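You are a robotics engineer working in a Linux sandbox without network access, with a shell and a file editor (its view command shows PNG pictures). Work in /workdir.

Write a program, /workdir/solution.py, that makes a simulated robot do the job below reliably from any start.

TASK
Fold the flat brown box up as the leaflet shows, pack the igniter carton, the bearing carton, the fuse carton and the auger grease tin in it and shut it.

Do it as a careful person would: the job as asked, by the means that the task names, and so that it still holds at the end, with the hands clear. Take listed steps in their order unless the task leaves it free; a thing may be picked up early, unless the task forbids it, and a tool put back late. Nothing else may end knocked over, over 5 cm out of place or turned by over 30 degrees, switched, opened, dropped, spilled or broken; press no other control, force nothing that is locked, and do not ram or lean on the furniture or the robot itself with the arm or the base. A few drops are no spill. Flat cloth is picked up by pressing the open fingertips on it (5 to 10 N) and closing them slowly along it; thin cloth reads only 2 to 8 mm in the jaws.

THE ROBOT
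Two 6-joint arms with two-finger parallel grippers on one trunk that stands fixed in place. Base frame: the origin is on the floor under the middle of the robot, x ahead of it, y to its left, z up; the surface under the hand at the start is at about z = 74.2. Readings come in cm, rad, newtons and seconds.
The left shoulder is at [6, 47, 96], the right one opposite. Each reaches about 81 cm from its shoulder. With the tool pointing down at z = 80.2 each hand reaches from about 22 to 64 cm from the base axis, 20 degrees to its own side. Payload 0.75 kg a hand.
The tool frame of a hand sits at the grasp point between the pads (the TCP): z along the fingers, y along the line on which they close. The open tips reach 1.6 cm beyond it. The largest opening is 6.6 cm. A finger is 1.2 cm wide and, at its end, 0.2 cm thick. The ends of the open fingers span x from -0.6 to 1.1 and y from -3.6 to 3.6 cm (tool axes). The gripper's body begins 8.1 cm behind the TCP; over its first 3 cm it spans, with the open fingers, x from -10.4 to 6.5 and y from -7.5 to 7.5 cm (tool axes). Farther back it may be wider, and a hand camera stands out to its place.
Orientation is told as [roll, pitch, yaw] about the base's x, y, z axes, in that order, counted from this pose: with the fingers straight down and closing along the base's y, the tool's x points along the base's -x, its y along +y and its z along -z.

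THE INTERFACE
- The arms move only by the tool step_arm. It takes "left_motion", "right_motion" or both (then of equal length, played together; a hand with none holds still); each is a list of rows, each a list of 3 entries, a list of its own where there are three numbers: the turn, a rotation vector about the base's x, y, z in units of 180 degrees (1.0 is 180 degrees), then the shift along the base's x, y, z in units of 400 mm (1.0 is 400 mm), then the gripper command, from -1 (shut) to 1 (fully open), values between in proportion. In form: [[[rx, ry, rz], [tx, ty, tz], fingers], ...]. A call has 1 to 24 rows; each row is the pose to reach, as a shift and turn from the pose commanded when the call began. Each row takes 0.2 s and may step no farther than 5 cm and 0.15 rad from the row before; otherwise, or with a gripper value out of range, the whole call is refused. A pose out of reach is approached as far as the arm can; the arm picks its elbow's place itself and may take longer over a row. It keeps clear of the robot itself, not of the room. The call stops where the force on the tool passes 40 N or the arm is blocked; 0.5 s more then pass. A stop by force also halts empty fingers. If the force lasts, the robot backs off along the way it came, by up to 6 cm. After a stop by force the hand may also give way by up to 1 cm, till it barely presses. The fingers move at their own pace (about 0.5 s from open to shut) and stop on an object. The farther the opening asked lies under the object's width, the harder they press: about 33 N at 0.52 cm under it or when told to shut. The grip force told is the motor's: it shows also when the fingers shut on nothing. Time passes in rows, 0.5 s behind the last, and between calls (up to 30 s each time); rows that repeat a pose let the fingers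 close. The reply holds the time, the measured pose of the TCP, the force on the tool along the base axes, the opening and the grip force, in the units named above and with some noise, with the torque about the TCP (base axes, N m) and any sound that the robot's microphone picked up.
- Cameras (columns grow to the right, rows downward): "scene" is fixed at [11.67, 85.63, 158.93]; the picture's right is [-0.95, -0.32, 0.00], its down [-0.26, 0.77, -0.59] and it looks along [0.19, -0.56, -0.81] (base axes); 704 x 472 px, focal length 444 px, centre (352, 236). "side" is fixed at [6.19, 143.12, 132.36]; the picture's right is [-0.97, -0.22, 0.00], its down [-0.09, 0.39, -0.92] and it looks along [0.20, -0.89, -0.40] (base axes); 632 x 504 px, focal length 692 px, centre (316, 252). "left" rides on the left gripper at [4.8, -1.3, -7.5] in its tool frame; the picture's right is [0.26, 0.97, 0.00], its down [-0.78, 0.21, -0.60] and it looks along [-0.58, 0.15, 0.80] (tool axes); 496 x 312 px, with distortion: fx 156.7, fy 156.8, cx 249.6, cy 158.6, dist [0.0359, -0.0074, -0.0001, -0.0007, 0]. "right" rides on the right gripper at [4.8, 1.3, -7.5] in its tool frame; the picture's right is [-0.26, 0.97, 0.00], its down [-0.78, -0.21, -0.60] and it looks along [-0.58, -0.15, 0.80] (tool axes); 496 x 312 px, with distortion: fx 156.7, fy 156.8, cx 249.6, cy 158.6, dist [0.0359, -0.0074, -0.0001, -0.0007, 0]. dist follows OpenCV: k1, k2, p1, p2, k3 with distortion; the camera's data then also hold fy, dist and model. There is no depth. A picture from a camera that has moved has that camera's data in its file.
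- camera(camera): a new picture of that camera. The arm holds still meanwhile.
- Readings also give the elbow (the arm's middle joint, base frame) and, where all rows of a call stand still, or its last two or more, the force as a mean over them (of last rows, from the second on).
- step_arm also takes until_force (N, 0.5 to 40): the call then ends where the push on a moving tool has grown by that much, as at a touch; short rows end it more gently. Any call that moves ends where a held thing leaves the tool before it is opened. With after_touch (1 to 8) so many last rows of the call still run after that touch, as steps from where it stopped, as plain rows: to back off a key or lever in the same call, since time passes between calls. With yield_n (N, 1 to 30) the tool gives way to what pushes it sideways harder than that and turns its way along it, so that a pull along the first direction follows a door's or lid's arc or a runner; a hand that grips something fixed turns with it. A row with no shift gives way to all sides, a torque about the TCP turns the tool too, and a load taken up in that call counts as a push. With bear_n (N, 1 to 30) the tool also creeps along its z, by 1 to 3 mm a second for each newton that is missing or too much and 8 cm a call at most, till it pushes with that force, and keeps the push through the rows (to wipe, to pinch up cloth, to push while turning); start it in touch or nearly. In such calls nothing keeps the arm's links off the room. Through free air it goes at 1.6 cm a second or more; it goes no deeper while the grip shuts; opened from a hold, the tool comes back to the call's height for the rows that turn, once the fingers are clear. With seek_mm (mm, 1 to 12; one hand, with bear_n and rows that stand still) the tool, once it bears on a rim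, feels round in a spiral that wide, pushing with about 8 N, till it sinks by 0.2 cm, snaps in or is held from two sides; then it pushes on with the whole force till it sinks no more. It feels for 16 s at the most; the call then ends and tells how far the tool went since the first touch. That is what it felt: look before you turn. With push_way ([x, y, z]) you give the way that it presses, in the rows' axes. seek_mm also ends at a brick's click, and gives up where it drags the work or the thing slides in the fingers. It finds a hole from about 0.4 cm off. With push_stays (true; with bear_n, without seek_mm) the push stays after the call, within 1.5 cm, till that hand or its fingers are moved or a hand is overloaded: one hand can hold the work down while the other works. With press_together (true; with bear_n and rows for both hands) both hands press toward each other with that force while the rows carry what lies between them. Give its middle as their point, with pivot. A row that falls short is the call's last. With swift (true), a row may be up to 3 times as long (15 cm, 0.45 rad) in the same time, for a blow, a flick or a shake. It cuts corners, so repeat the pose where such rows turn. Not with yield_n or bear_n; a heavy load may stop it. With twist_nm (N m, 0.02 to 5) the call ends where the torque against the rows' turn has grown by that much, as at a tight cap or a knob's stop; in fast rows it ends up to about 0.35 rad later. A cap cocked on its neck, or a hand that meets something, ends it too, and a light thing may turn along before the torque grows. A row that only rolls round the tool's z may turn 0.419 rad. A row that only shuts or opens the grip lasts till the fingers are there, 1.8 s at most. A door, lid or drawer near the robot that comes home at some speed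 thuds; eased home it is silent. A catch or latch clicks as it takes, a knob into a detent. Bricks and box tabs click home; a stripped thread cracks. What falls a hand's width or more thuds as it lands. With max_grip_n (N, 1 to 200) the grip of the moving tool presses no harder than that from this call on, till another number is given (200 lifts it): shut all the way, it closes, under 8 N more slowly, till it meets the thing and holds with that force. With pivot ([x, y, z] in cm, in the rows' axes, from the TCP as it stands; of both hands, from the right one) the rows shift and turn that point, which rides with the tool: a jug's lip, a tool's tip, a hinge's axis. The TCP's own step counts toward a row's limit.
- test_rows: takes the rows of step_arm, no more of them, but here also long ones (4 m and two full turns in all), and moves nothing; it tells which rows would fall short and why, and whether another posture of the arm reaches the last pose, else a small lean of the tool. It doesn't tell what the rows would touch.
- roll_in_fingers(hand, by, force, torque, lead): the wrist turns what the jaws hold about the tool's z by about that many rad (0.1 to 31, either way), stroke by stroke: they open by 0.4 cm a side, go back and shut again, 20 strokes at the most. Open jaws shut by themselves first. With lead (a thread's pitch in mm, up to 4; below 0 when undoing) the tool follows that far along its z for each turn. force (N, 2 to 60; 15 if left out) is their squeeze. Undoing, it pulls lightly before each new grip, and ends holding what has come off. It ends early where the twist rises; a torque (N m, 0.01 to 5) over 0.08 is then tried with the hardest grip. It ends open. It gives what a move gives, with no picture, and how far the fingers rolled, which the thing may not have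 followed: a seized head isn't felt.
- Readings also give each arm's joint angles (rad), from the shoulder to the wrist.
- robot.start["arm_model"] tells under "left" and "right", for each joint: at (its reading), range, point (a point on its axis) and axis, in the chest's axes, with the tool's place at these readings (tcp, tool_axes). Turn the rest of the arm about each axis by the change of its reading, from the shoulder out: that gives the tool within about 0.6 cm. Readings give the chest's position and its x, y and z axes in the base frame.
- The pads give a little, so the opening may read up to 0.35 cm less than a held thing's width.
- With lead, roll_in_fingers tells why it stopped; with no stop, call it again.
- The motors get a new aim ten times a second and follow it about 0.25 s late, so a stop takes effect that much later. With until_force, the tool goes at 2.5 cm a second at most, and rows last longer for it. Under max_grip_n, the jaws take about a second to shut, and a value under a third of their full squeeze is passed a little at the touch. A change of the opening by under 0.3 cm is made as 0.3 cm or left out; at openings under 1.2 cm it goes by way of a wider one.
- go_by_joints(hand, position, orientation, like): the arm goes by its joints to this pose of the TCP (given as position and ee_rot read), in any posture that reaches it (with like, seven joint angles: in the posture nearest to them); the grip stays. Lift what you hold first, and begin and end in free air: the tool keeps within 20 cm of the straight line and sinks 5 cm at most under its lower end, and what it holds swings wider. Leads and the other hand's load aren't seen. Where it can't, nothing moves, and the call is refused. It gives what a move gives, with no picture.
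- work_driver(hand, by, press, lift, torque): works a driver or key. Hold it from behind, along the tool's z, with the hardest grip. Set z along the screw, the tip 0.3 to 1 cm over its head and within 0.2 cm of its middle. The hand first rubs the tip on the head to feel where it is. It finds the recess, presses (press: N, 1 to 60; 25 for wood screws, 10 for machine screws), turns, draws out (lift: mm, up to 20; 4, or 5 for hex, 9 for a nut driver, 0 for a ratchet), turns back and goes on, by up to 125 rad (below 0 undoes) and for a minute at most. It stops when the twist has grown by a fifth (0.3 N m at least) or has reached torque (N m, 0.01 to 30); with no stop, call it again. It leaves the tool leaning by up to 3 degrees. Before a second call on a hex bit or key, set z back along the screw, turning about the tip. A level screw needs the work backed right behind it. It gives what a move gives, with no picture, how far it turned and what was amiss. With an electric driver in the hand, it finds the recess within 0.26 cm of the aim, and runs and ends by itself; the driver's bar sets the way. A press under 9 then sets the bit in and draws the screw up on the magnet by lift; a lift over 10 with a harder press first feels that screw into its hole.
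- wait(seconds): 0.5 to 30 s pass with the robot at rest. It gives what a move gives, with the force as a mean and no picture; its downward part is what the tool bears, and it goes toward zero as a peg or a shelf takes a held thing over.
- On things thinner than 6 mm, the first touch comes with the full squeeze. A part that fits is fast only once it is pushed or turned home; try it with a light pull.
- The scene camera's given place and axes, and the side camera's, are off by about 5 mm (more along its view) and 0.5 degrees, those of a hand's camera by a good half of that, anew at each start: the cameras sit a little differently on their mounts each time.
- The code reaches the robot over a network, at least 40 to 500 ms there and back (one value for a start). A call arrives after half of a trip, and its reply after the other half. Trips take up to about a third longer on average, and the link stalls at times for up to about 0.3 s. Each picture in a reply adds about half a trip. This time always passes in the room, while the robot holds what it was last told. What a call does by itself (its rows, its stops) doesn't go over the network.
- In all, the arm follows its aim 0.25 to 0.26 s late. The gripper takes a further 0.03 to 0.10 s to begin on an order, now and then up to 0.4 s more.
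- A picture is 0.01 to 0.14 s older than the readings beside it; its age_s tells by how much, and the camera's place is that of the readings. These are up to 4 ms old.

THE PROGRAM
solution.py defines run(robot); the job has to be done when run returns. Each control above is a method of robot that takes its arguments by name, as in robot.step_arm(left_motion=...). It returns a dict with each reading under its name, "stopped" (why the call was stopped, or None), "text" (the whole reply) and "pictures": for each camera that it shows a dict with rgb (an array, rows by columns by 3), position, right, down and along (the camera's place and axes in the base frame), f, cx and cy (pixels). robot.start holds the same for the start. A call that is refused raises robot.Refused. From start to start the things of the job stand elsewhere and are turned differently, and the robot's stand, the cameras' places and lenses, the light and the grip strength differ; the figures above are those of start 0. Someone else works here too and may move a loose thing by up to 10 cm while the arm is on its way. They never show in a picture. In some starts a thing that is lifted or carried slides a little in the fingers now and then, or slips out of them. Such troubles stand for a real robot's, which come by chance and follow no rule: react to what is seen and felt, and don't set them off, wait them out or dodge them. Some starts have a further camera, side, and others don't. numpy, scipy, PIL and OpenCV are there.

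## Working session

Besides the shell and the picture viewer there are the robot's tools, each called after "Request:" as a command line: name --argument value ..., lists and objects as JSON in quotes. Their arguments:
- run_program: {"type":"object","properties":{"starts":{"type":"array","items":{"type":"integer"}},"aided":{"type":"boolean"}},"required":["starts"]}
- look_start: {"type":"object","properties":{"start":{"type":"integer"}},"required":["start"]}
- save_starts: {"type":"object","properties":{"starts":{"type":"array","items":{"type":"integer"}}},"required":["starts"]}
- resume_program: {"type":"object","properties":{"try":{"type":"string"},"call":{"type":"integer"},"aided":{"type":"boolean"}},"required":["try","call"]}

Start 0 reads:
clock: 0.0
left_position: [36.31, 20.79, 103.44]
left_ee_rot: [0.007, 0.009, -0.002]
left_ft_force: [-0.3, 0.0, -0.2]
left_torque: [0.04, 0.01, 0.02]
left_grip_width: 6.59
left_grip_force: 0.1
left_joint angles: [0.714, 0.148, 0.0, 1.47, 0.0, 1.536, 0.712]
left_elbow: [13.79, 40.19, 124.8]
right_position: [28.53, -4.92, 102.32]
right_ee_rot: [-0.01, 0.007, 0.002]
right_ft_force: [0.3, -0.4, 0.8]
right_torque: [-0.03, 0.03, 0.04]
right_grip_width: 6.59
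right_grip_force: 0.1
right_joint angles: [1.079, 0.435, 0.0, 1.082, 0.002, 1.639, 1.077]
right_elbow: [14.48, -31.1, 120.72]
chest position: [0.02, 0.0, 96.0]
chest axes: [[1.0, -0.0002, 0.0], [0.0002, 1.0, 0.0], [0.0, 0.0, 1.0]]
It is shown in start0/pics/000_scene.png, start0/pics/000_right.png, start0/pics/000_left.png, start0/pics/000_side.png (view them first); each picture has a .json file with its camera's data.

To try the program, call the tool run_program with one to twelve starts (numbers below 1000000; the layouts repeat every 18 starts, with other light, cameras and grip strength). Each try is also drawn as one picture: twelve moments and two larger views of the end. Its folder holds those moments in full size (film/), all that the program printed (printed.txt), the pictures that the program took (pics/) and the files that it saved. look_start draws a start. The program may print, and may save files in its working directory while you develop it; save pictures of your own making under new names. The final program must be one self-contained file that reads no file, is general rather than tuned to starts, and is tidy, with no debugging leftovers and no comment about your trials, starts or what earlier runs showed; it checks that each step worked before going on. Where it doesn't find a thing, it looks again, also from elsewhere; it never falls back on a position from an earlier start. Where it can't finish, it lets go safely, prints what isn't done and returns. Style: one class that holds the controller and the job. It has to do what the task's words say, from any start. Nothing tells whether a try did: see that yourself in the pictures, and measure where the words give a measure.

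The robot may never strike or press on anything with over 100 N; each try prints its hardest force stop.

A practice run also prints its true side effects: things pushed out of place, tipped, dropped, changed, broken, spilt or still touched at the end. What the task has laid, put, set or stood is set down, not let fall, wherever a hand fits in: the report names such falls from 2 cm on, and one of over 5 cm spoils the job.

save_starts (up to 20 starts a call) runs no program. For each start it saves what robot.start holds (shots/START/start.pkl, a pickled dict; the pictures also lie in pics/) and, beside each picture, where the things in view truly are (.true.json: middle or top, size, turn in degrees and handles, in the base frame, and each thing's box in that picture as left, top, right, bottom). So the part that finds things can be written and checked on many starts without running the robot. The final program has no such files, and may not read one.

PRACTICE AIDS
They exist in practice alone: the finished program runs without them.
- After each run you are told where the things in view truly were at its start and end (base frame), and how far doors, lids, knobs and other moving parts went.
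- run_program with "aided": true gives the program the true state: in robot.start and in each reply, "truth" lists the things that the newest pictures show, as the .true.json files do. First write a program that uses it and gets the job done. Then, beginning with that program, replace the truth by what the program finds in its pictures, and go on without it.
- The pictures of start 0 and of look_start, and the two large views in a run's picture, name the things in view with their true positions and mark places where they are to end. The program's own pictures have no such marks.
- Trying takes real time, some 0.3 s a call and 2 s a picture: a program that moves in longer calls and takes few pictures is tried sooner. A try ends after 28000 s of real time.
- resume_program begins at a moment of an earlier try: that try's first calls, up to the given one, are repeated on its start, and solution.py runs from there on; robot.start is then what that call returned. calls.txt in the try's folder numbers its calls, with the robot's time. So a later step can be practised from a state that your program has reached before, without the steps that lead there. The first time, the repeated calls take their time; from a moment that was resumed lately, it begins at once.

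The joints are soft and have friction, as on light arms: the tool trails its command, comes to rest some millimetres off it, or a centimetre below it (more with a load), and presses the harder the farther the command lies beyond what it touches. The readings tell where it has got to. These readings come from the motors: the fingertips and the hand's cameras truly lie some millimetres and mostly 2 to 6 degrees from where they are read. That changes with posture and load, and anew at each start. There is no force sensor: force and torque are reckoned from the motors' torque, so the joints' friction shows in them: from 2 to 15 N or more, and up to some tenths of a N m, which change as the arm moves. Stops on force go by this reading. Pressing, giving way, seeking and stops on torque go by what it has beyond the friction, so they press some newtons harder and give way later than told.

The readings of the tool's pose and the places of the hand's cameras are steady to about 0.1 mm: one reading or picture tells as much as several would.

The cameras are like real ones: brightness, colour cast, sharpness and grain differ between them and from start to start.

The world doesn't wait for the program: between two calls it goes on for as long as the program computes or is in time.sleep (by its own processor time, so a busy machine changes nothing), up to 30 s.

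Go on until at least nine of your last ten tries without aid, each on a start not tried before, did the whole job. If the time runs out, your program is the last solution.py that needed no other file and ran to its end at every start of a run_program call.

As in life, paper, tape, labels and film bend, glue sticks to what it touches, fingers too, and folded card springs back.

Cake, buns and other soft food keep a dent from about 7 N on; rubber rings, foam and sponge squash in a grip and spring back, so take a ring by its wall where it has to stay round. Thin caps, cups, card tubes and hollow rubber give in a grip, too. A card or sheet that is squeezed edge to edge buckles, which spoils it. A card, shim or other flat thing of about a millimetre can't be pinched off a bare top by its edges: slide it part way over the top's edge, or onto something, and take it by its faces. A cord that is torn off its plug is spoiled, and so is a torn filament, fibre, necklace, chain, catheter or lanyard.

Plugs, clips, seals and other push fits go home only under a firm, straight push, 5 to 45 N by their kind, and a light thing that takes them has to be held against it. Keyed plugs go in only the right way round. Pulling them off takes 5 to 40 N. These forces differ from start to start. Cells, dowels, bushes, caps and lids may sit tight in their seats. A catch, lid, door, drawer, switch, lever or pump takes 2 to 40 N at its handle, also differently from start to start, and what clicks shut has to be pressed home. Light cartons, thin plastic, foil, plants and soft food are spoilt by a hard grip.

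```bash
cd /workdir; ls -laR . | head -50; cat start0/pics/*.json; nproc; free -g; python3 -c "import cv2, scipy, numpy; print(cv2.__version__, scipy.__version__, numpy.__version__)"; pip list 2>/dev/null
```

```text
.:
total 16
drwxr-xr-x  4 agent agent 4096 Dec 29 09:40 .
drwxr-xr-x 22 root  root  4096 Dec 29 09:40 ..
drwxr-xr-x  2 agent agent 4096 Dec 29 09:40 pics
drwxr-xr-x  3 agent agent 4096 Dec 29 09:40 start0

./pics:
total 8
drwxr-xr-x 2 agent agent 4096 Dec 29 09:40 .
drwxr-xr-x 4 agent agent 4096 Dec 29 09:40 ..

./start0:
total 12
drwxr-xr-x 3 agent agent 4096 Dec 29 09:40 .
drwxr-xr-x 4 agent agent 4096 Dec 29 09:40 ..
drwxr-xr-x 2 agent agent 4096 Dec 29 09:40 pics

./start0/pics:
total 1460
drwxr-xr-x 2 agent agent   4096 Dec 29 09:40 .
drwxr-xr-x 3 agent agent   4096 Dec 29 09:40 ..
-rw-r--r-- 1 agent agent    276 Jan  1  1970 000_left.json
-rw-r--r-- 1 agent agent 238680 Jan  1  1970 000_left.png
-rw-r--r-- 1 agent agent    276 Jan  1  1970 000_right.json
-rw-r--r-- 1 agent agent 201423 Jan  1  1970 000_right.png
-rw-r--r-- 1 agent agent    196 Jan  1  1970 000_scene.json
-rw-r--r-- 1 agent agent 534971 Jan  1  1970 000_scene.png
-rw-r--r-- 1 agent agent    196 Jan  1  1970 000_side.json
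-rw-r--r-- 1 agent agent 486867 Jan  1  1970 000_side.png
{"position": [31.61, 19.36, 110.78], "right": [-0.2539, 0.9672, 0.0103], "down": [0.7815, 0.1988, 0.5915], "along": [0.5699, 0.1582, -0.8063], "f": 156.7, "cx": 249.6, "cy": 158.6, "fy": 156.8, "dist": [0.0359, -0.0074, -0.0001, -0.0007, 0], "model": "radial", "age_s": 0.029}{"position": [23.8, -3.51, 109.83], "right": [0.2555, 0.9667, -0.0121], "down": [0.7802, -0.1989, 0.593], "along": [0.5709, -0.1609, -0.8051], "f": 156.7, "cx": 249.6, "cy": 158.6, "fy": 156.8, "dist": [0.0359, -0.0074, -0.0001, -0.0007, 0], "model": "radial", "age_s": 0.057}{"position": [11.67, 85.63, 158.93], "right": [-0.9485, -0.3168, 0.0], "down": [-0.2555, 0.765, -0.5911], "along": [0.1873, -0.5607, -0.8066], "f": 444.5, "cx": 352.0, "cy": 236.0, "age_s": 0.113}{"position": [6.19, 143.12, 132.36], "right": [-0.975, -0.2223, 0.0], "down": [-0.0891, 0.3907, -0.9162], "along": [0.2037, -0.8933, -0.4007], "f": 692.4, "cx": 316.0, "cy": 252.0, "age_s": 0.065}2
               total        used        free      shared  buff/cache   available
Mem:               3           0           3           0           0           3
Swap:              0           0           0
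4.12.0 1.16.1 2.3.5
```

View /workdir/start0/pics/000_scene.png

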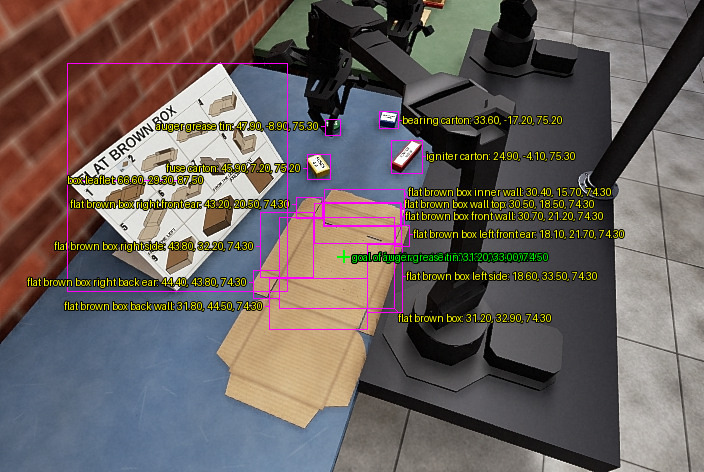

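View /workdir/start0/pics/000_right.png

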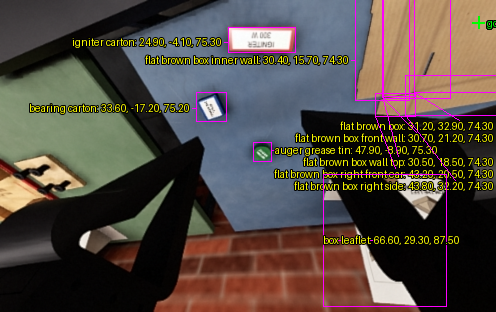

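View /workdir/start0/pics/000_left.png

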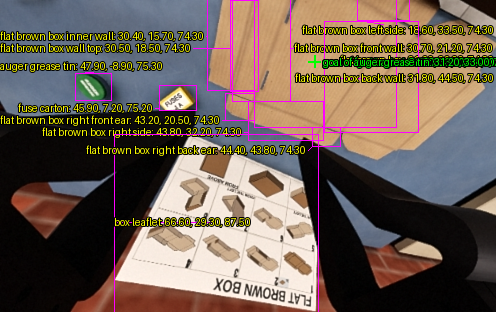

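View /workdir/start0/pics/000_side.png

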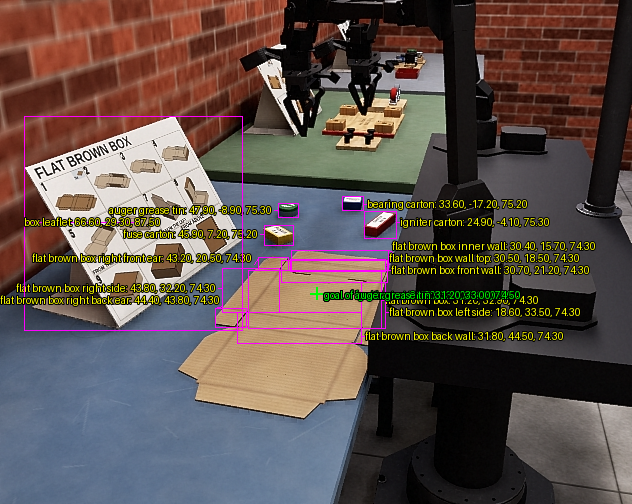

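Request:
save_starts --starts '[0,1,2,3,4,5,6,7,8,9,10,11,12,13,14,15,16,17]'

```text
shots/0: start.pkl, pics/000_scene.true.json, pics/000_right.true.json, pics/000_left.true.json, pics/000_side.true.json
shots/1: start.pkl, pics/000_scene.true.json, pics/000_right.true.json, pics/000_left.true.json, pics/000_side.true.json
shots/2: start.pkl, pics/000_scene.true.json, pics/000_right.true.json, pics/000_left.true.json, pics/000_side.true.json
shots/3: start.pkl, pics/000_scene.true.json, pics/000_right.true.json, pics/000_left.true.json, pics/000_side.true.json
shots/4: start.pkl, pics/000_scene.true.json, pics/000_right.true.json, pics/000_left.true.json, pics/000_side.true.json
shots/5: start.pkl, pics/000_scene.true.json, pics/000_right.true.json, pics/000_left.true.json, pics/000_side.true.json
shots/6: start.pkl, pics/000_scene.true.json, pics/000_right.true.json, pics/000_left.true.json, pics/000_side.true.json
shots/7: start.pkl, pics/000_scene.true.json, pics/000_right.true.json, pics/000_left.true.json, pics/000_side.true.json
shots/8: start.pkl, pics/000_scene.true.json, pics/000_right.true.json, pics/000_left.true.json, pics/000_side.true.json
shots/9: start.pkl, pics/000_scene.true.json, pics/000_right.true.json, pics/000_left.true.json, pics/000_side.true.json
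shots/10: start.pkl, pics/000_scene.true.json, pics/000_right.true.json, pics/000_left.true.json, pics/000_side.true.json
shots/11: start.pkl, pics/000_scene.true.json, pics/000_right.true.json, pics/000_left.true.json, pics/000_side.true.json
shots/12: start.pkl, pics/000_scene.true.json, pics/000_right.true.json, pics/000_left.true.json, pics/000_side.true.json
shots/13: start.pkl, pics/000_scene.true.json, pics/000_right.true.json, pics/000_left.true.json, pics/000_side.true.json
shots/14: start.pkl, pics/000_scene.true.json, pics/000_right.true.json, pics/000_left.true.json, pics/000_side.true.json
shots/15: start.pkl, pics/000_scene.true.json, pics/000_right.true.json, pics/000_left.true.json, pics/000_side.true.json
shots/16: start.pkl, pics/000_scene.true.json, pics/000_right.true.json, pics/000_left.true.json, pics/000_side.true.json
shots/17: start.pkl, pics/000_scene.true.json, pics/000_right.true.json, pics/000_left.true.json, pics/000_side.true.json
```

```bash
cd /workdir; ls -R shots/0; cat shots/0/pics/000_scene.true.json | python3 -m json.tool --compact | head -c 6000; echo; python3 -c "
import pickle
d=pickle.load(open('shots/0/start.pkl','rb'))
for k,v in d.items():
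    if k=='pictures':
        for c,p in v.items(): print(c,{a:(b if a!='rgb' else b.shape) for a,b in p.items()})
    else: print(k,':',v)
"
```

```text
shots/0:
pics
start.pkl

shots/0/pics:
000_left.json
000_left.png
000_left.true.json
000_right.json
000_right.png
000_right.true.json
000_scene.json
000_scene.png
000_scene.true.json
000_side.json
000_side.png
000_side.true.json
{"time_s":0.0,"things":[{"name":"flat brown box","centre":[31.2,32.9,74.3],"size":[20.3,18.3,0.3],"yaw":-3.0,"tilt":0,"foot_top_z":[74.2,74.5],"box":[279,217,394,308]},{"name":"igniter carton","centre":[24.9,-4.1,75.3],"size":[11.0,3.2,2.2],"yaw":-105.0,"tilt":0,"foot_top_z":[74.2,76.4],"box":[391,140,422,173]},{"name":"flat brown box inside","top":[31.2,33.0,74.5],"size":[17.6,14.6],"yaw":-3.0},{"name":"bearing carton","centre":[33.6,-17.2,75.2],"size":[4.6,4.6,2.0],"yaw":5.0,"tilt":0,"foot_top_z":[74.2,76.2],"box":[379,111,398,128]},{"name":"fuse carton","centre":[45.9,7.2,75.2],"size":[6.2,3.8,2.0],"yaw":137.0,"tilt":0,"foot_top_z":[74.2,76.2],"box":[307,154,330,179]},{"name":"auger grease tin","centre":[47.9,-8.9,75.3],"size":[4.8,4.8,2.1],"yaw":30.0,"tilt":0,"foot_top_z":[74.2,76.3],"box":[325,119,340,135]},{"name":"flat brown box front wall","centre":[30.7,21.2,74.3],"moves":"turns","axis":[-1.0,0.05,0.0],"pivot":[30.8,23.7,74.3],"now":-0.0,"shut_open":[90.0,0.0],"box":[314,203,401,243]},{"name":"flat brown box wall top","centre":[30.5,18.5,74.3],"moves":"turns","axis":[-1.0,0.05,0.0],"pivot":[30.5,18.8,74.3],"now":-0.0,"shut_open":[90.0,0.0],"box":[323,202,400,226]},{"name":"flat brown box right front ear","centre":[43.2,20.5,74.3],"handles":[[42.7,18.3,74.3]],"moves":"turns","axis":[-1.0,0.05,0.0],"pivot":[43.5,23.4,74.3],"now":-0.0,"shut_open":[90.0,0.0],"box":[296,197,322,218]},{"name":"flat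 brown box inner wall","centre":[30.4,15.7,74.3],"handles":[[30.3,14.1,74.3]],"moves":"turns","axis":[-1.0,0.05,0.0],"pivot":[30.5,18.1,74.3],"now":0.0,"shut_open":[90.0,0.0],"box":[324,189,404,225]},{"name":"flat brown box right side","centre":[43.8,32.2,74.3],"moves":"turns","axis":[-0.05,-1.0,0.0],"pivot":[41.4,32.4,74.3],"now":0.0,"shut_open":[90.0,0.0],"box":[260,212,313,277]},{"name":"flat brown box left front ear","centre":[18.1,21.7,74.3],"handles":[[19.0,19.4,74.3]],"moves":"turns","axis":[-1.0,0.05,0.0],"pivot":[18.1,24.7,74.3],"now":-0.0,"shut_open":[90.0,0.0],"box":[395,225,409,246]},{"name":"flat brown box left side","centre":[18.6,33.5,74.3],"moves":"turns","axis":[0.05,1.0,0.0],"pivot":[21.1,33.4,74.3],"now":0.0,"shut_open":[90.0,0.0],"box":[367,244,402,312]},{"name":"box leaflet","centre":[66.6,29.3,87.5],"size":[42.0,19.3,26.5],"yaw":-101.0,"tilt":0,"foot_top_z":[74.2,100.7],"box":[67,63,287,291]},{"name":"flat brown box back wall","centre":[31.8,44.5,74.3],"moves":"turns","axis":[1.0,-0.05,0.0],"pivot":[31.7,42.0,74.3],"now":-0.0,"shut_open":[90.0,0.0],"box":[269,278,367,329]},{"name":"flat brown box right back ear","centre":[44.4,43.8,74.3],"handles":[[44.1,45.9,74.3]],"moves":"turns","axis":[1.0,-0.05,0.0],"pivot":[44.3,41.0,74.3],"now":0.0,"shut_open":[90.0,0.0],"box":[253,270,279,298]}]}

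stopped : None
text : clock: 0.0
left_position: [36.31, 20.79, 103.44]
left_ee_rot: [0.007, 0.009, -0.002]
left_ft_force: [-0.3, 0.0, -0.2]
left_torque: [0.04, 0.01, 0.02]
left_grip_width: 6.59
left_grip_force: 0.1
left_joint angles: [0.714, 0.148, 0.0, 1.47, 0.0, 1.536, 0.712]
left_elbow: [13.79, 40.19, 124.8]
right_position: [28.53, -4.92, 102.32]
right_ee_rot: [-0.01, 0.007, 0.002]
right_ft_force: [0.3, -0.4, 0.8]
right_torque: [-0.03, 0.03, 0.04]
right_grip_width: 6.59
right_grip_force: 0.1
right_joint angles: [1.079, 0.435, 0.0, 1.082, 0.002, 1.639, 1.077]
right_elbow: [14.48, -31.1, 120.72]
chest position: [0.02, 0.0, 96.0]
chest axes: [[1.0, -0.0002, 0.0], [0.0002, 1.0, 0.0], [0.0, 0.0, 1.0]]
clock : 0.0
left_position : [36.31, 20.79, 103.44]
left_ee_rot : [0.007, 0.009, -0.002]
left_ft_force : [-0.3, 0.0, -0.2]
left_torque : [0.04, 0.01, 0.02]
left_grip_width : 6.59
left_grip_force : 0.1
left_joint angles : [0.714, 0.148, 0.0, 1.47, 0.0, 1.536, 0.712]
left_elbow : [13.79, 40.19, 124.8]
right_position : [28.53, -4.92, 102.32]
right_ee_rot : [-0.01, 0.007, 0.002]
right_ft_force : [0.3, -0.4, 0.8]
right_torque : [-0.03, 0.03, 0.04]
right_grip_width : 6.59
right_grip_force : 0.1
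right_joint angles : [1.079, 0.435, 0.0, 1.082, 0.002, 1.639, 1.077]
right_elbow : [14.48, -31.1, 120.72]
chest position : [0.02, 0.0, 96.0]
chest axes : [[1.0, -0.0002, 0.0], [0.0002, 1.0, 0.0], [0.0, 0.0, 1.0]]
scene {'position': array([ 11.67,  85.63, 158.93]), 'right': array([-0.9485, -0.3168,  0.    ]), 'down': array([-0.2555,  0.765 , -0.5911]), 'along': array([ 0.1873, -0.5607, -0.8066]), 'f': 444.5, 'cx': 352.0, 'cy': 236.0, 'age_s': 0.113, 'rgb': (472, 704, 3)}
right {'position': array([ 23.8 ,  -3.51, 109.83]), 'right': array([ 0.2555,  0.9667, -0.0121]), 'down': array([ 0.7802, -0.1989,  0.593 ]), 'along': array([ 0.5709, -0.1609, -0.8051]), 'f': 156.7, 'cx': 249.6, 'cy': 158.6, 'fy': 156.8, 'dist': array([ 0.0359, -0.0074, -0.0001, -0.0007,  0.    ]), 'model': 'radial', 'age_s': 0.057, 'rgb': (312, 496, 3)}
left {'position': array([ 31.61,  19.36, 110.78]), 'right': array([-0.2539,  0.9672,  0.0103]), 'down': array([0.7815, 0.1988, 0.5915]), 'along': array([ 0.5699,  0.1582, -0.8063]), 'f': 156.7, 'cx': 249.6, 'cy': 158.6, 'fy': 156.8, 'dist': array([ 0.0359, -0.0074, -0.0001, -0.0007,  0.    ]), 'model': 'radial', 'age_s': 0.029, 'rgb': (312, 496, 3)}
side {'position': array([  6.19, 143.12, 132.36]), 'right': array([-0.975 , -0.2223,  0.    ]), 'down': array([-0.0891,  0.3907, -0.9162]), 'along': array([ 0.2037, -0.8933, -0.4007]), 'f': 692.4, 'cx': 316.0, 'cy': 252.0, 'age_s': 0.065, 'rgb': (504, 632, 3)}
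arm_model : {'left': {'at': [0.71297, 0.14835, 0.00017, 1.46869, 0.00017, 1.53624, 0.7114], 'range': [[-3.05433, 3.05433], [-1.81514, 1.22173], [0.0, 0.0], [0.03491, 3.10669], [-3.05433, 3.05433], [-1.8326, 2.19911], [-3.05433, 3.05433]], 'point': [[6.0, 47.0, -4.8], [6.0, 47.0, 0.0], [6.0, 47.0, 0.0], [13.81, 40.25, 28.79], [28.92, 27.18, 27.87], [36.48, 20.65, 27.4], [36.38, 20.72, 16.93]], 'axis': [[0.0, 0.0, -1.0], [0.6541, 0.7564, 0.0], [0.0, 0.0, 0.0], [0.6541, 0.7564, 0.0], [-0.7556, 0.6534, 0.0462], [0.6541, 0.7564, -0.0001], [0.0088, -0.0075, 0.9999]], 'slides': [False, False, False, False, False, False, False], 'tcp': [36.31, 20.8, 7.43], 'tool_axes': [[-1.0, 0.0008, 0.008], [0.0008, 1.0, 0.0075], [-0.008, 0.0075, -0.9999]]}, 'right': {'at': [1.07879, 0.43511, 0.0, 1.08176, 0.00122, 1.63817, 1.07634], 'range': [[-3.05433, 3.05433], [-1.81514, 1.22173], [0.0, 0.0], [0.03491, 3.10669], [-3.05433, 3.05433], [-1.8326, 2.19911], [-3.05433, 3.05433]], 'point': [[6.0, -47.0, -4.81], [6.0, -47.0, 0.0], [6.0, -47.0, 0.0], [14.52, -31.1, 24.7], [23.96, -13.49, 25.77], [28.67, -4.69, 26.31], [28.59, -4.81, 15.84]], 'axis': [[0.0, 0.0, 1.0], [-0.8814, 0.4723, 0.0], [0.0, 0.0, 0.0], [-0.8814, 0.4723, 0.0], [0.4716, 0.8801, 0.054], [-0.8815, 0.4723, 0.0012], [-0.0074, -0.0112, -0.9999]], 'slides': [False, False, False, False, False, False, False], 'tcp': [28.53, -4.92, 6.34], 'tool_axes': [[-1.0, -0.0018, 0.0066], [-0.0018, 0.9999, -0.0112], [-0.0066, -0.0112, -0.9999]]}}
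```

```bash
cd /workdir; cat > summ.py <<'E'
import pickle, json, glob
for s in range(18):
    d=pickle.load(open(f'shots/{s}/start.pkl','rb'))
    th={}
    for f in glob.glob(f'shots/{s}/pics/*.true.json'):
        for t in json.load(open(f))['things']: th[t['name']]=t
    print('==',s,[k for k in d if isinstance(d[k],dict) and 'rgb' in d[k]], d['left_position'], d['right_position'], d['chest position'], d['scene']['position'], d['scene']['f'], d['left']['f'])
    for n,t in sorted(th.items()):
        if 'size' in t: print('   ',n,t.get('centre',t.get('top')),t['size'],t['yaw'])
    print('    ',[n.replace('flat brown box ','') for n,t in th.items() if 'size' not in t])
E
python3 summ.py
python3 -c "
from PIL import Image
import pickle
ims=[pickle.load(open(f'shots/{s}/start.pkl','rb'))['scene']['rgb'] for s in range(18)]
print([i.shape for i in ims])
for k in range(2):
    M=Image.new('RGB',(704*3,472*3))
    for i in range(9): M.paste(Image.fromarray(ims[k*9+i]),((i%3)*704,(i//3)*472))
    M.save(f'pics/m{k}.png')
"
```

```text
Traceback (most recent call last):
  File "/workdir/summ.py", line 7, in <module>
    print('==',s,[k for k in d if isinstance(d[k],dict) and 'rgb' in d[k]], d['left_position'], d['right_position'], d['chest position'], d['scene']['position'], d['scene']['f'], d['left']['f'])
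                                                                                                                                          ~^^^^^^^^^
KeyError: 'scene'
Traceback (most recent call last):
  File "<string>", line 4, in <module>
    ims=[pickle.load(open(f'shots/{s}/start.pkl','rb'))['scene']['rgb'] for s in range(18)]
         ~~~~~~~~~~~~~~~~~~~~~~~~~~~~~~~~~~~~~~~~~~~~~~^^^^^^^^^
KeyError: 'scene'
```

View /workdir/pics/m0.png

```text
The path /workdir/pics/m0.png does not exist. Please provide a valid path.
```

```bash
cd /workdir; cat > summ.py <<'E'
import pickle, json, glob
for s in range(18):
    d=pickle.load(open(f'shots/{s}/start.pkl','rb'))
    P=d['pictures']
    th={}
    for f in glob.glob(f'shots/{s}/pics/*.true.json'):
        for t in json.load(open(f))['things']: th[t['name']]=t
    print('==',s,list(P), d['left_position'], d['right_position'], d['chest position'], P['scene']['position'], P['scene']['f'], P['left']['f'], P['left']['rgb'].shape, P['scene']['rgb'].shape, d['arm_model']['left']['point'][1])
    for n,t in sorted(th.items()):
        if 'size' in t: print('   ',n,t.get('centre',t.get('top')),t['size'],t['yaw'])
    print('    ',[n.replace('flat brown box ','') for n,t in th.items() if 'size' not in t])
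E
python3 summ.py
python3 -c "
from PIL import Image
import pickle
ims=[pickle.load(open(f'shots/{s}/start.pkl','rb'))['pictures']['scene']['rgb'] for s in range(18)]
for k in range(2):
    M=Image.new('RGB',(704*3,472*3))
    for i in range(9): M.paste(Image.fromarray(ims[k*9+i]),((i%3)*704,(i//3)*472))
    M.save(f'pics/m{k}.png')
"
```

```text
== 0 ['scene', 'right', 'left', 'side'] [36.31, 20.79, 103.44] [28.53, -4.92, 102.32] [0.02, 0.0, 96.0] [ 11.67  85.63 158.93] 444.5 156.7 (312, 496, 3) (472, 704, 3) [6.0, 47.0, 0.0]
    auger grease tin [47.9, -8.9, 75.3] [4.8, 4.8, 2.1] 30.0
    bearing carton [33.6, -17.2, 75.2] [4.6, 4.6, 2.0] 5.0
    box leaflet [66.6, 29.3, 87.5] [42.0, 19.3, 26.5] -101.0
    flat brown box [31.2, 32.9, 74.3] [20.3, 18.3, 0.3] -3.0
    flat brown box inside [31.2, 33.0, 74.5] [17.6, 14.6] -3.0
    fuse carton [45.9, 7.2, 75.2] [6.2, 3.8, 2.0] 137.0
    igniter carton [24.9, -4.1, 75.3] [11.0, 3.2, 2.2] -105.0
     ['front wall', 'wall top', 'right front ear', 'inner wall', 'right side', 'left front ear', 'left side', 'back wall', 'right back ear']
== 1 ['scene', 'right', 'left', 'side'] [28.01, 7.46, 107.0] [48.58, -35.41, 96.92] [0.0, -0.0, 96.0] [ 14.31  82.34 144.38] 474.9 156.7 (312, 496, 3) (472, 704, 3) [6.0, 47.0, 0.0]
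    auger grease tin [36.7, -40.7, 75.3] [4.8, 4.8, 2.1] -98.0
    bearing carton [59.5, -22.8, 75.2] [4.6, 4.6, 2.0] 119.0
    flat brown box [43.3, 11.5, 74.3] [20.3, 18.3, 0.3] 9.0
    flat brown box inside [43.2, 11.7, 74.5] [17.6, 14.6] 9.0
    fuse carton [44.1, -19.2, 75.2] [6.2, 3.8, 2.0] -176.0
    igniter carton [39.8, -28.2, 75.3] [11.0, 3.2, 2.2] 156.0
     ['left side', 'left front ear', 'left back ear', 'front wall', 'inner wall', 'wall top', 'back wall', 'left lid wing', 'right side', 'lid']
== 2 ['scene', 'right', 'left', 'side'] [33.24, 30.41, 104.27] [34.64, -7.17, 98.19] [0.01, 0.01, 95.99] [-10.44 124.26 158.38] 648.4 156.7 (312, 496, 3) (472, 704, 3) [6.0, 47.0, 0.0]
    auger grease tin [44.5, 2.8, 75.3] [4.8, 4.8, 2.1] 21.0
    bearing carton [24.6, -11.0, 75.2] [4.6, 4.6, 2.0] -21.0
    flat brown box [34.2, 27.7, 74.3] [20.3, 18.3, 0.3] 4.0
    flat brown box inside [34.2, 27.9, 74.5] [17.6, 14.6] 4.0
    fuse carton [25.6, 0.9, 75.2] [6.2, 3.8, 2.0] 69.0
    igniter carton [37.6, -15.4, 75.3] [11.0, 3.2, 2.2] 122.0
     ['inner wall', 'wall top', 'back wall', 'left side', 'front wall', 'right side', 'left back ear', 'right back ear', 'left front ear', 'right front ear']
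== 3 ['scene', 'right', 'left', 'side'] [32.63, 13.93, 104.08] [33.58, -11.36, 100.99] [0.0, 0.01, 96.01] [ 25.88  83.91 155.69] 514.5 156.7 (312, 496, 3) (472, 704, 3) [6.0, 47.0, 0.0]
    auger grease tin [44.0, -5.2, 75.3] [4.8, 4.8, 2.1] 112.0
    bearing carton [23.4, -6.1, 75.2] [4.6, 4.6, 2.0] -85.0
    box leaflet [62.9, 17.9, 87.5] [42.0, 19.3, 26.5] -101.0
    flat brown box [33.9, 24.9, 74.3] [20.3, 18.3, 0.3] -19.0
    flat brown box inside [34.0, 25.0, 74.5] [17.6, 14.6] -19.0
    fuse carton [35.3, -20.1, 75.2] [6.2, 3.8, 2.0] 176.0
    igniter carton [33.7, -7.4, 75.3] [11.0, 3.2, 2.2] 100.0
     ['front wall', 'wall top', 'inner wall', 'right front ear', 'right side', 'left front ear', 'left side', 'back wall', 'right back ear']
== 4 ['scene', 'right', 'left', 'side'] [34.74, 6.84, 103.14] [34.67, -28.88, 106.02] [0.02, -0.0, 95.99] [ -1.99 -84.63 222.35] 648.4 156.7 (312, 496, 3) (472, 704, 3) [6.0, 47.0, 0.0]
    auger grease tin [53.1, -12.3, 75.3] [4.8, 4.8, 2.1] -42.0
    bearing carton [51.0, -24.7, 75.2] [4.6, 4.6, 2.0] 140.0
    flat brown box [36.3, 9.4, 74.3] [20.3, 18.3, 0.3] 3.0
    flat brown box inside [36.3, 9.5, 74.5] [17.6, 14.6] 3.0
    fuse carton [36.7, -28.7, 75.2] [6.2, 3.8, 2.0] -78.0
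    igniter carton [39.6, -16.9, 75.3] [11.0, 3.2, 2.2] -72.0
     ['front wall', 'left side', 'wall top', 'left front ear', 'back wall', 'right side', 'inner wall', 'right front ear', 'left back ear', 'right back ear']
== 5 ['scene', 'right', 'left', 'side'] [34.97, 22.98, 103.92] [34.74, -6.77, 102.17] [-0.02, 0.0, 96.0] [ 27.22  96.96 144.29] 437.4 156.7 (312, 496, 3) (472, 704, 3) [6.0, 47.0, 0.0]
    auger grease tin [50.7, -1.7, 75.3] [4.8, 4.8, 2.1] -59.0
    bearing carton [51.8, -13.1, 75.2] [4.6, 4.6, 2.0] 29.0
    flat brown box [47.6, 28.1, 74.3] [20.3, 18.3, 0.3] 20.0
    flat brown box inside [47.6, 28.2, 74.5] [17.6, 14.6] 20.0
    fuse carton [27.9, -6.9, 75.2] [6.2, 3.8, 2.0] 99.0
    igniter carton [39.0, -0.2, 75.3] [11.0, 3.2, 2.2] 118.0
     ['left side', 'left front ear', 'left back ear', 'front wall', 'back wall', 'wall top', 'inner wall', 'left lid wing', 'right side', 'lid']
== 6 ['scene', 'right', 'left', 'side'] [26.25, 12.38, 107.36] [34.14, -9.35, 102.53] [-0.02, 0.01, 96.0] [  9.73  70.28 154.65] 475.1 156.7 (312, 496, 3) (472, 704, 3) [6.0, 47.0, 0.0]
    auger grease tin [45.0, -8.5, 75.3] [4.8, 4.8, 2.1] 15.0
    bearing carton [54.3, -9.2, 75.2] [4.6, 4.6, 2.0] 97.0
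    flat brown box [38.7, 18.2, 74.3] [20.3, 18.3, 0.3] -11.0
    flat brown box inside [38.7, 18.4, 74.5] [17.6, 14.6] -11.0
    fuse carton [47.2, -16.6, 75.2] [6.2, 3.8, 2.0] 105.0
    igniter carton [28.8, -9.0, 75.3] [11.0, 3.2, 2.2] -131.0
     ['inner wall', 'wall top', 'front wall', 'left front ear', 'left side', 'right front ear', 'left back ear', 'back wall', 'right side', 'right back ear']
== 7 ['scene', 'right', 'left', 'side'] [37.0, 19.46, 97.46] [28.43, -5.68, 107.13] [0.0, -0.01, 95.98] [ 61.6  -51.41 143.45] 539.7 156.7 (312, 496, 3) (472, 704, 3) [6.0, 47.0, 0.0]
    auger grease tin [39.0, -10.4, 75.3] [4.8, 4.8, 2.1] 59.0
    bearing carton [33.1, -21.1, 75.2] [4.6, 4.6, 2.0] -47.0
    box leaflet [62.1, 31.1, 87.5] [42.0, 19.3, 26.5] -88.0
    flat brown box [30.8, 24.1, 74.3] [20.3, 18.3, 0.3] 9.0
    flat brown box inside [30.7, 24.2, 74.5] [17.6, 14.6] 9.0
    fuse carton [42.0, -1.7, 75.2] [6.2, 3.8, 2.0] 94.0
    igniter carton [30.9, -3.2, 75.3] [11.0, 3.2, 2.2] -84.0
     ['front wall', 'right side', 'right front ear', 'wall top', 'inner wall', 'back wall', 'right back ear', 'left side', 'left front ear']
== 8 ['scene', 'right', 'left', 'side'] [35.54, 22.1, 106.66] [28.48, -5.38, 94.75] [0.01, 0.01, 95.99] [ 61.38  79.13 157.15] 594.4 156.7 (312, 496, 3) (472, 704, 3) [6.0, 47.0, 0.0]
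    auger grease tin [44.3, 0.4, 75.3] [4.8, 4.8, 2.1] 168.0
    bearing carton [24.4, -9.7, 75.2] [4.6, 4.6, 2.0] -98.0
    box leaflet [64.6, 27.3, 87.5] [42.0, 19.3, 26.5] -103.0
    flat brown box [28.5, 28.2, 74.3] [20.3, 18.3, 0.3] 4.0
    flat brown box inside [28.5, 28.4, 74.5] [17.6, 14.6] 4.0
    fuse carton [40.3, -20.4, 75.2] [6.2, 3.8, 2.0] -111.0
    igniter carton [29.8, -0.2, 75.3] [11.0, 3.2, 2.2] 6.0
     ['inner wall', 'wall top', 'front wall', 'left front ear', 'right front ear', 'right side', 'right back ear', 'back wall', 'left side']
== 9 ['scene', 'right', 'left', 'side'] [34.26, 8.9, 99.53] [33.37, -25.19, 107.34] [0.01, 0.01, 96.0] [-15.04  95.26 179.74] 648.4 156.7 (312, 496, 3) (472, 704, 3) [6.0, 47.0, 0.0]
    auger grease tin [25.2, -14.2, 75.3] [4.8, 4.8, 2.1] -73.0
    bearing carton [21.9, -25.7, 75.2] [4.6, 4.6, 2.0] -153.0
    box leaflet [60.7, 19.2, 87.5] [42.0, 19.3, 26.5] -87.0
    flat brown box [28.5, 15.0, 74.3] [20.3, 18.3, 0.3] 23.0
    flat brown box inside [28.4, 15.2, 74.5] [17.6, 14.6] 23.0
    fuse carton [43.8, -10.2, 75.2] [6.2, 3.8, 2.0] 83.0
    igniter carton [35.4, -37.2, 75.3] [11.0, 3.2, 2.2] 180.0
     ['front wall', 'wall top', 'inner wall', 'right front ear', 'right side', 'left front ear', 'left side', 'back wall', 'right back ear']
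== 10 ['scene', 'right', 'left', 'side'] [28.85, 2.97, 107.38] [42.88, -27.09, 99.38] [-0.01, 0.0, 95.99] [-31.39 -75.3  170.52] 648.4 156.7 (312, 496, 3) (472, 704, 3) [6.0, 47.0, 0.0]
    auger grease tin [56.9, -8.2, 75.3] [4.8, 4.8, 2.1] -125.0
    bearing carton [33.4, -35.6, 75.2] [4.6, 4.6, 2.0] -99.0
    flat brown box [38.1, 10.4, 74.3] [20.3, 18.3, 0.3] 0.0
    flat brown box inside [38.1, 10.6, 74.5] [17.6, 14.6] 0.0
    fuse carton [44.6, -30.0, 75.2] [6.2, 3.8, 2.0] -36.0
    igniter carton [33.0, -20.9, 75.3] [11.0, 3.2, 2.2] 33.0
     ['inner wall', 'left front ear', 'left side', 'wall top', 'front wall', 'right front ear', 'left back ear', 'back wall', 'right side', 'right back ear']
== 11 ['scene', 'right', 'left', 'side'] [33.66, 10.96, 104.91] [36.51, -20.34, 97.67] [-0.01, 0.01, 95.99] [ 17.69  79.42 145.63] 563.0 156.7 (312, 496, 3) (472, 704, 3) [6.0, 47.0, 0.0]
    auger grease tin [32.9, -19.4, 75.3] [4.8, 4.8, 2.1] -171.0
    bearing carton [46.8, -24.1, 75.2] [4.6, 4.6, 2.0] 48.0
    flat brown box [34.3, 12.0, 74.3] [20.3, 18.3, 0.3] 9.0
    flat brown box inside [34.2, 12.2, 74.5] [17.6, 14.6] 9.0
    fuse carton [57.3, -8.2, 75.2] [6.2, 3.8, 2.0] 66.0
    igniter carton [41.0, -10.7, 75.3] [11.0, 3.2, 2.2] 24.0
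     ['inner wall', 'wall top', 'front wall', 'left front ear', 'left side', 'back wall', 'right side', 'right front ear', 'left back ear', 'right back ear']
== 12 ['scene', 'right', 'left', 'side'] [28.78, 3.59, 105.13] [36.49, -27.06, 99.71] [-0.0, 0.0, 95.99] [ 10.16  75.14 148.47] 503.0 156.7 (312, 496, 3) (472, 704, 3) [6.0, 47.0, 0.0]
    auger grease tin [49.2, -38.7, 75.3] [4.8, 4.8, 2.1] -178.0
    bearing carton [52.7, -25.2, 75.2] [4.6, 4.6, 2.0] -90.0
    flat brown box [40.1, 10.2, 74.3] [20.3, 18.3, 0.3] 23.0
    flat brown box inside [40.0, 10.4, 74.5] [17.6, 14.6] 23.0
    fuse carton [48.3, -16.1, 75.2] [6.2, 3.8, 2.0] 92.0
    igniter carton [37.2, -23.3, 75.3] [11.0, 3.2, 2.2] -79.0
     ['left side', 'left front ear', 'left back ear', 'inner wall', 'front wall', 'back wall', 'wall top', 'left lid wing', 'right side', 'lid']
== 13 ['scene', 'right', 'left', 'side'] [35.33, 22.39, 105.42] [32.77, -13.41, 100.55] [0.01, 0.02, 96.01] [-31.58 -61.46 158.54] 648.4 156.7 (312, 496, 3) (472, 704, 3) [6.0, 47.0, 0.0]
    auger grease tin [48.5, -3.1, 75.3] [4.8, 4.8, 2.1] 100.0
    bearing carton [38.4, -11.9, 75.2] [4.6, 4.6, 2.0] 160.0
    flat brown box [44.7, 22.0, 74.3] [20.3, 18.3, 0.3] -12.0
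    flat brown box inside [44.7, 22.2, 74.5] [17.6, 14.6] -12.0
    fuse carton [40.4, -22.1, 75.2] [6.2, 3.8, 2.0] 9.0
    igniter carton [28.3, -7.6, 75.3] [11.0, 3.2, 2.2] 7.0
     ['left side', 'left front ear', 'inner wall', 'left back ear', 'front wall', 'back wall', 'wall top', 'right side', 'right front ear', 'left lid wing']
== 14 ['scene', 'right', 'left', 'side'] [38.11, 17.3, 98.16] [32.62, -13.64, 98.89] [-0.01, 0.01, 95.98] [ 11.88  75.16 155.32] 439.6 156.7 (312, 496, 3) (472, 704, 3) [6.0, 47.0, 0.0]
    auger grease tin [42.3, -9.3, 75.3] [4.8, 4.8, 2.1] 148.0
    bearing carton [46.9, -18.8, 75.2] [4.6, 4.6, 2.0] 10.0
    box leaflet [60.8, 16.9, 87.5] [42.0, 19.3, 26.5] -92.0
    flat brown box [33.8, 18.7, 74.3] [20.3, 18.3, 0.3] -8.0
    flat brown box inside [33.8, 18.9, 74.5] [17.6, 14.6] -8.0
    fuse carton [31.9, -29.4, 75.2] [6.2, 3.8, 2.0] 56.0
    igniter carton [28.4, -12.2, 75.3] [11.0, 3.2, 2.2] 178.0
     ['right side', 'front wall', 'back wall', 'right front ear', 'wall top', 'right back ear', 'inner wall', 'left side', 'left front ear']
== 15 ['scene', 'right', 'left', 'side'] [33.43, 11.82, 104.73] [31.29, -16.67, 107.52] [0.01, -0.01, 96.02] [ 33.1   80.6  150.98] 462.6 156.7 (312, 496, 3) (472, 704, 3) [6.0, 47.0, 0.0]
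    auger grease tin [26.5, -9.1, 75.3] [4.8, 4.8, 2.1] 95.0
    bearing carton [48.4, -15.2, 75.2] [4.6, 4.6, 2.0] -91.0
    flat brown box [30.1, 15.9, 74.3] [20.3, 18.3, 0.3] -20.0
    flat brown box inside [30.2, 16.1, 74.5] [17.6, 14.6] -20.0
    fuse carton [33.4, -21.0, 75.2] [6.2, 3.8, 2.0] 32.0
    igniter carton [30.1, -29.9, 75.3] [11.0, 3.2, 2.2] -5.0
     ['right side', 'front wall', 'right front ear', 'wall top', 'back wall', 'inner wall', 'right back ear', 'left side', 'left back ear', 'lid']
== 16 ['scene', 'right', 'left', 'side'] [27.98, 7.63, 107.56] [35.98, -21.26, 97.65] [-0.01, -0.01, 95.99] [ 23.57  85.24 139.98] 453.4 156.7 (312, 496, 3) (472, 704, 3) [6.0, 47.0, 0.0]
    auger grease tin [34.4, -31.3, 75.3] [4.8, 4.8, 2.1] -118.0
    bearing carton [44.0, -25.2, 75.2] [4.6, 4.6, 2.0] -164.0
    flat brown box [31.7, 14.8, 74.3] [20.3, 18.3, 0.3] -1.0
    flat brown box inside [31.7, 15.0, 74.5] [17.6, 14.6] -1.0
    fuse carton [49.9, -14.9, 75.2] [6.2, 3.8, 2.0] -30.0
    igniter carton [33.3, -18.8, 75.3] [11.0, 3.2, 2.2] -59.0
     ['inner wall', 'wall top', 'front wall', 'left front ear', 'right front ear', 'left side', 'right side', 'back wall', 'left back ear', 'right back ear']
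== 17 ['scene', 'right', 'left', 'side'] [32.34, 14.54, 105.36] [36.79, -19.86, 98.61] [-0.01, 0.01, 96.0] [ 29.62  85.7  154.87] 420.3 156.7 (312, 496, 3) (472, 704, 3) [6.0, 47.0, 0.0]
    auger grease tin [53.4, -12.9, 75.3] [4.8, 4.8, 2.1] 173.0
    bearing carton [25.2, -22.4, 75.2] [4.6, 4.6, 2.0] 86.0
    flat brown box [38.7, 25.0, 74.3] [20.3, 18.3, 0.3] 11.0
    flat brown box inside [38.7, 25.1, 74.5] [17.6, 14.6] 11.0
    fuse carton [36.3, -13.3, 75.2] [6.2, 3.8, 2.0] 42.0
    igniter carton [44.9, -4.5, 75.3] [11.0, 3.2, 2.2] -6.0
     ['left front ear', 'front wall', 'wall top', 'left side', 'inner wall', 'right front ear', 'left back ear', 'right side', 'back wall', 'right back ear']
```

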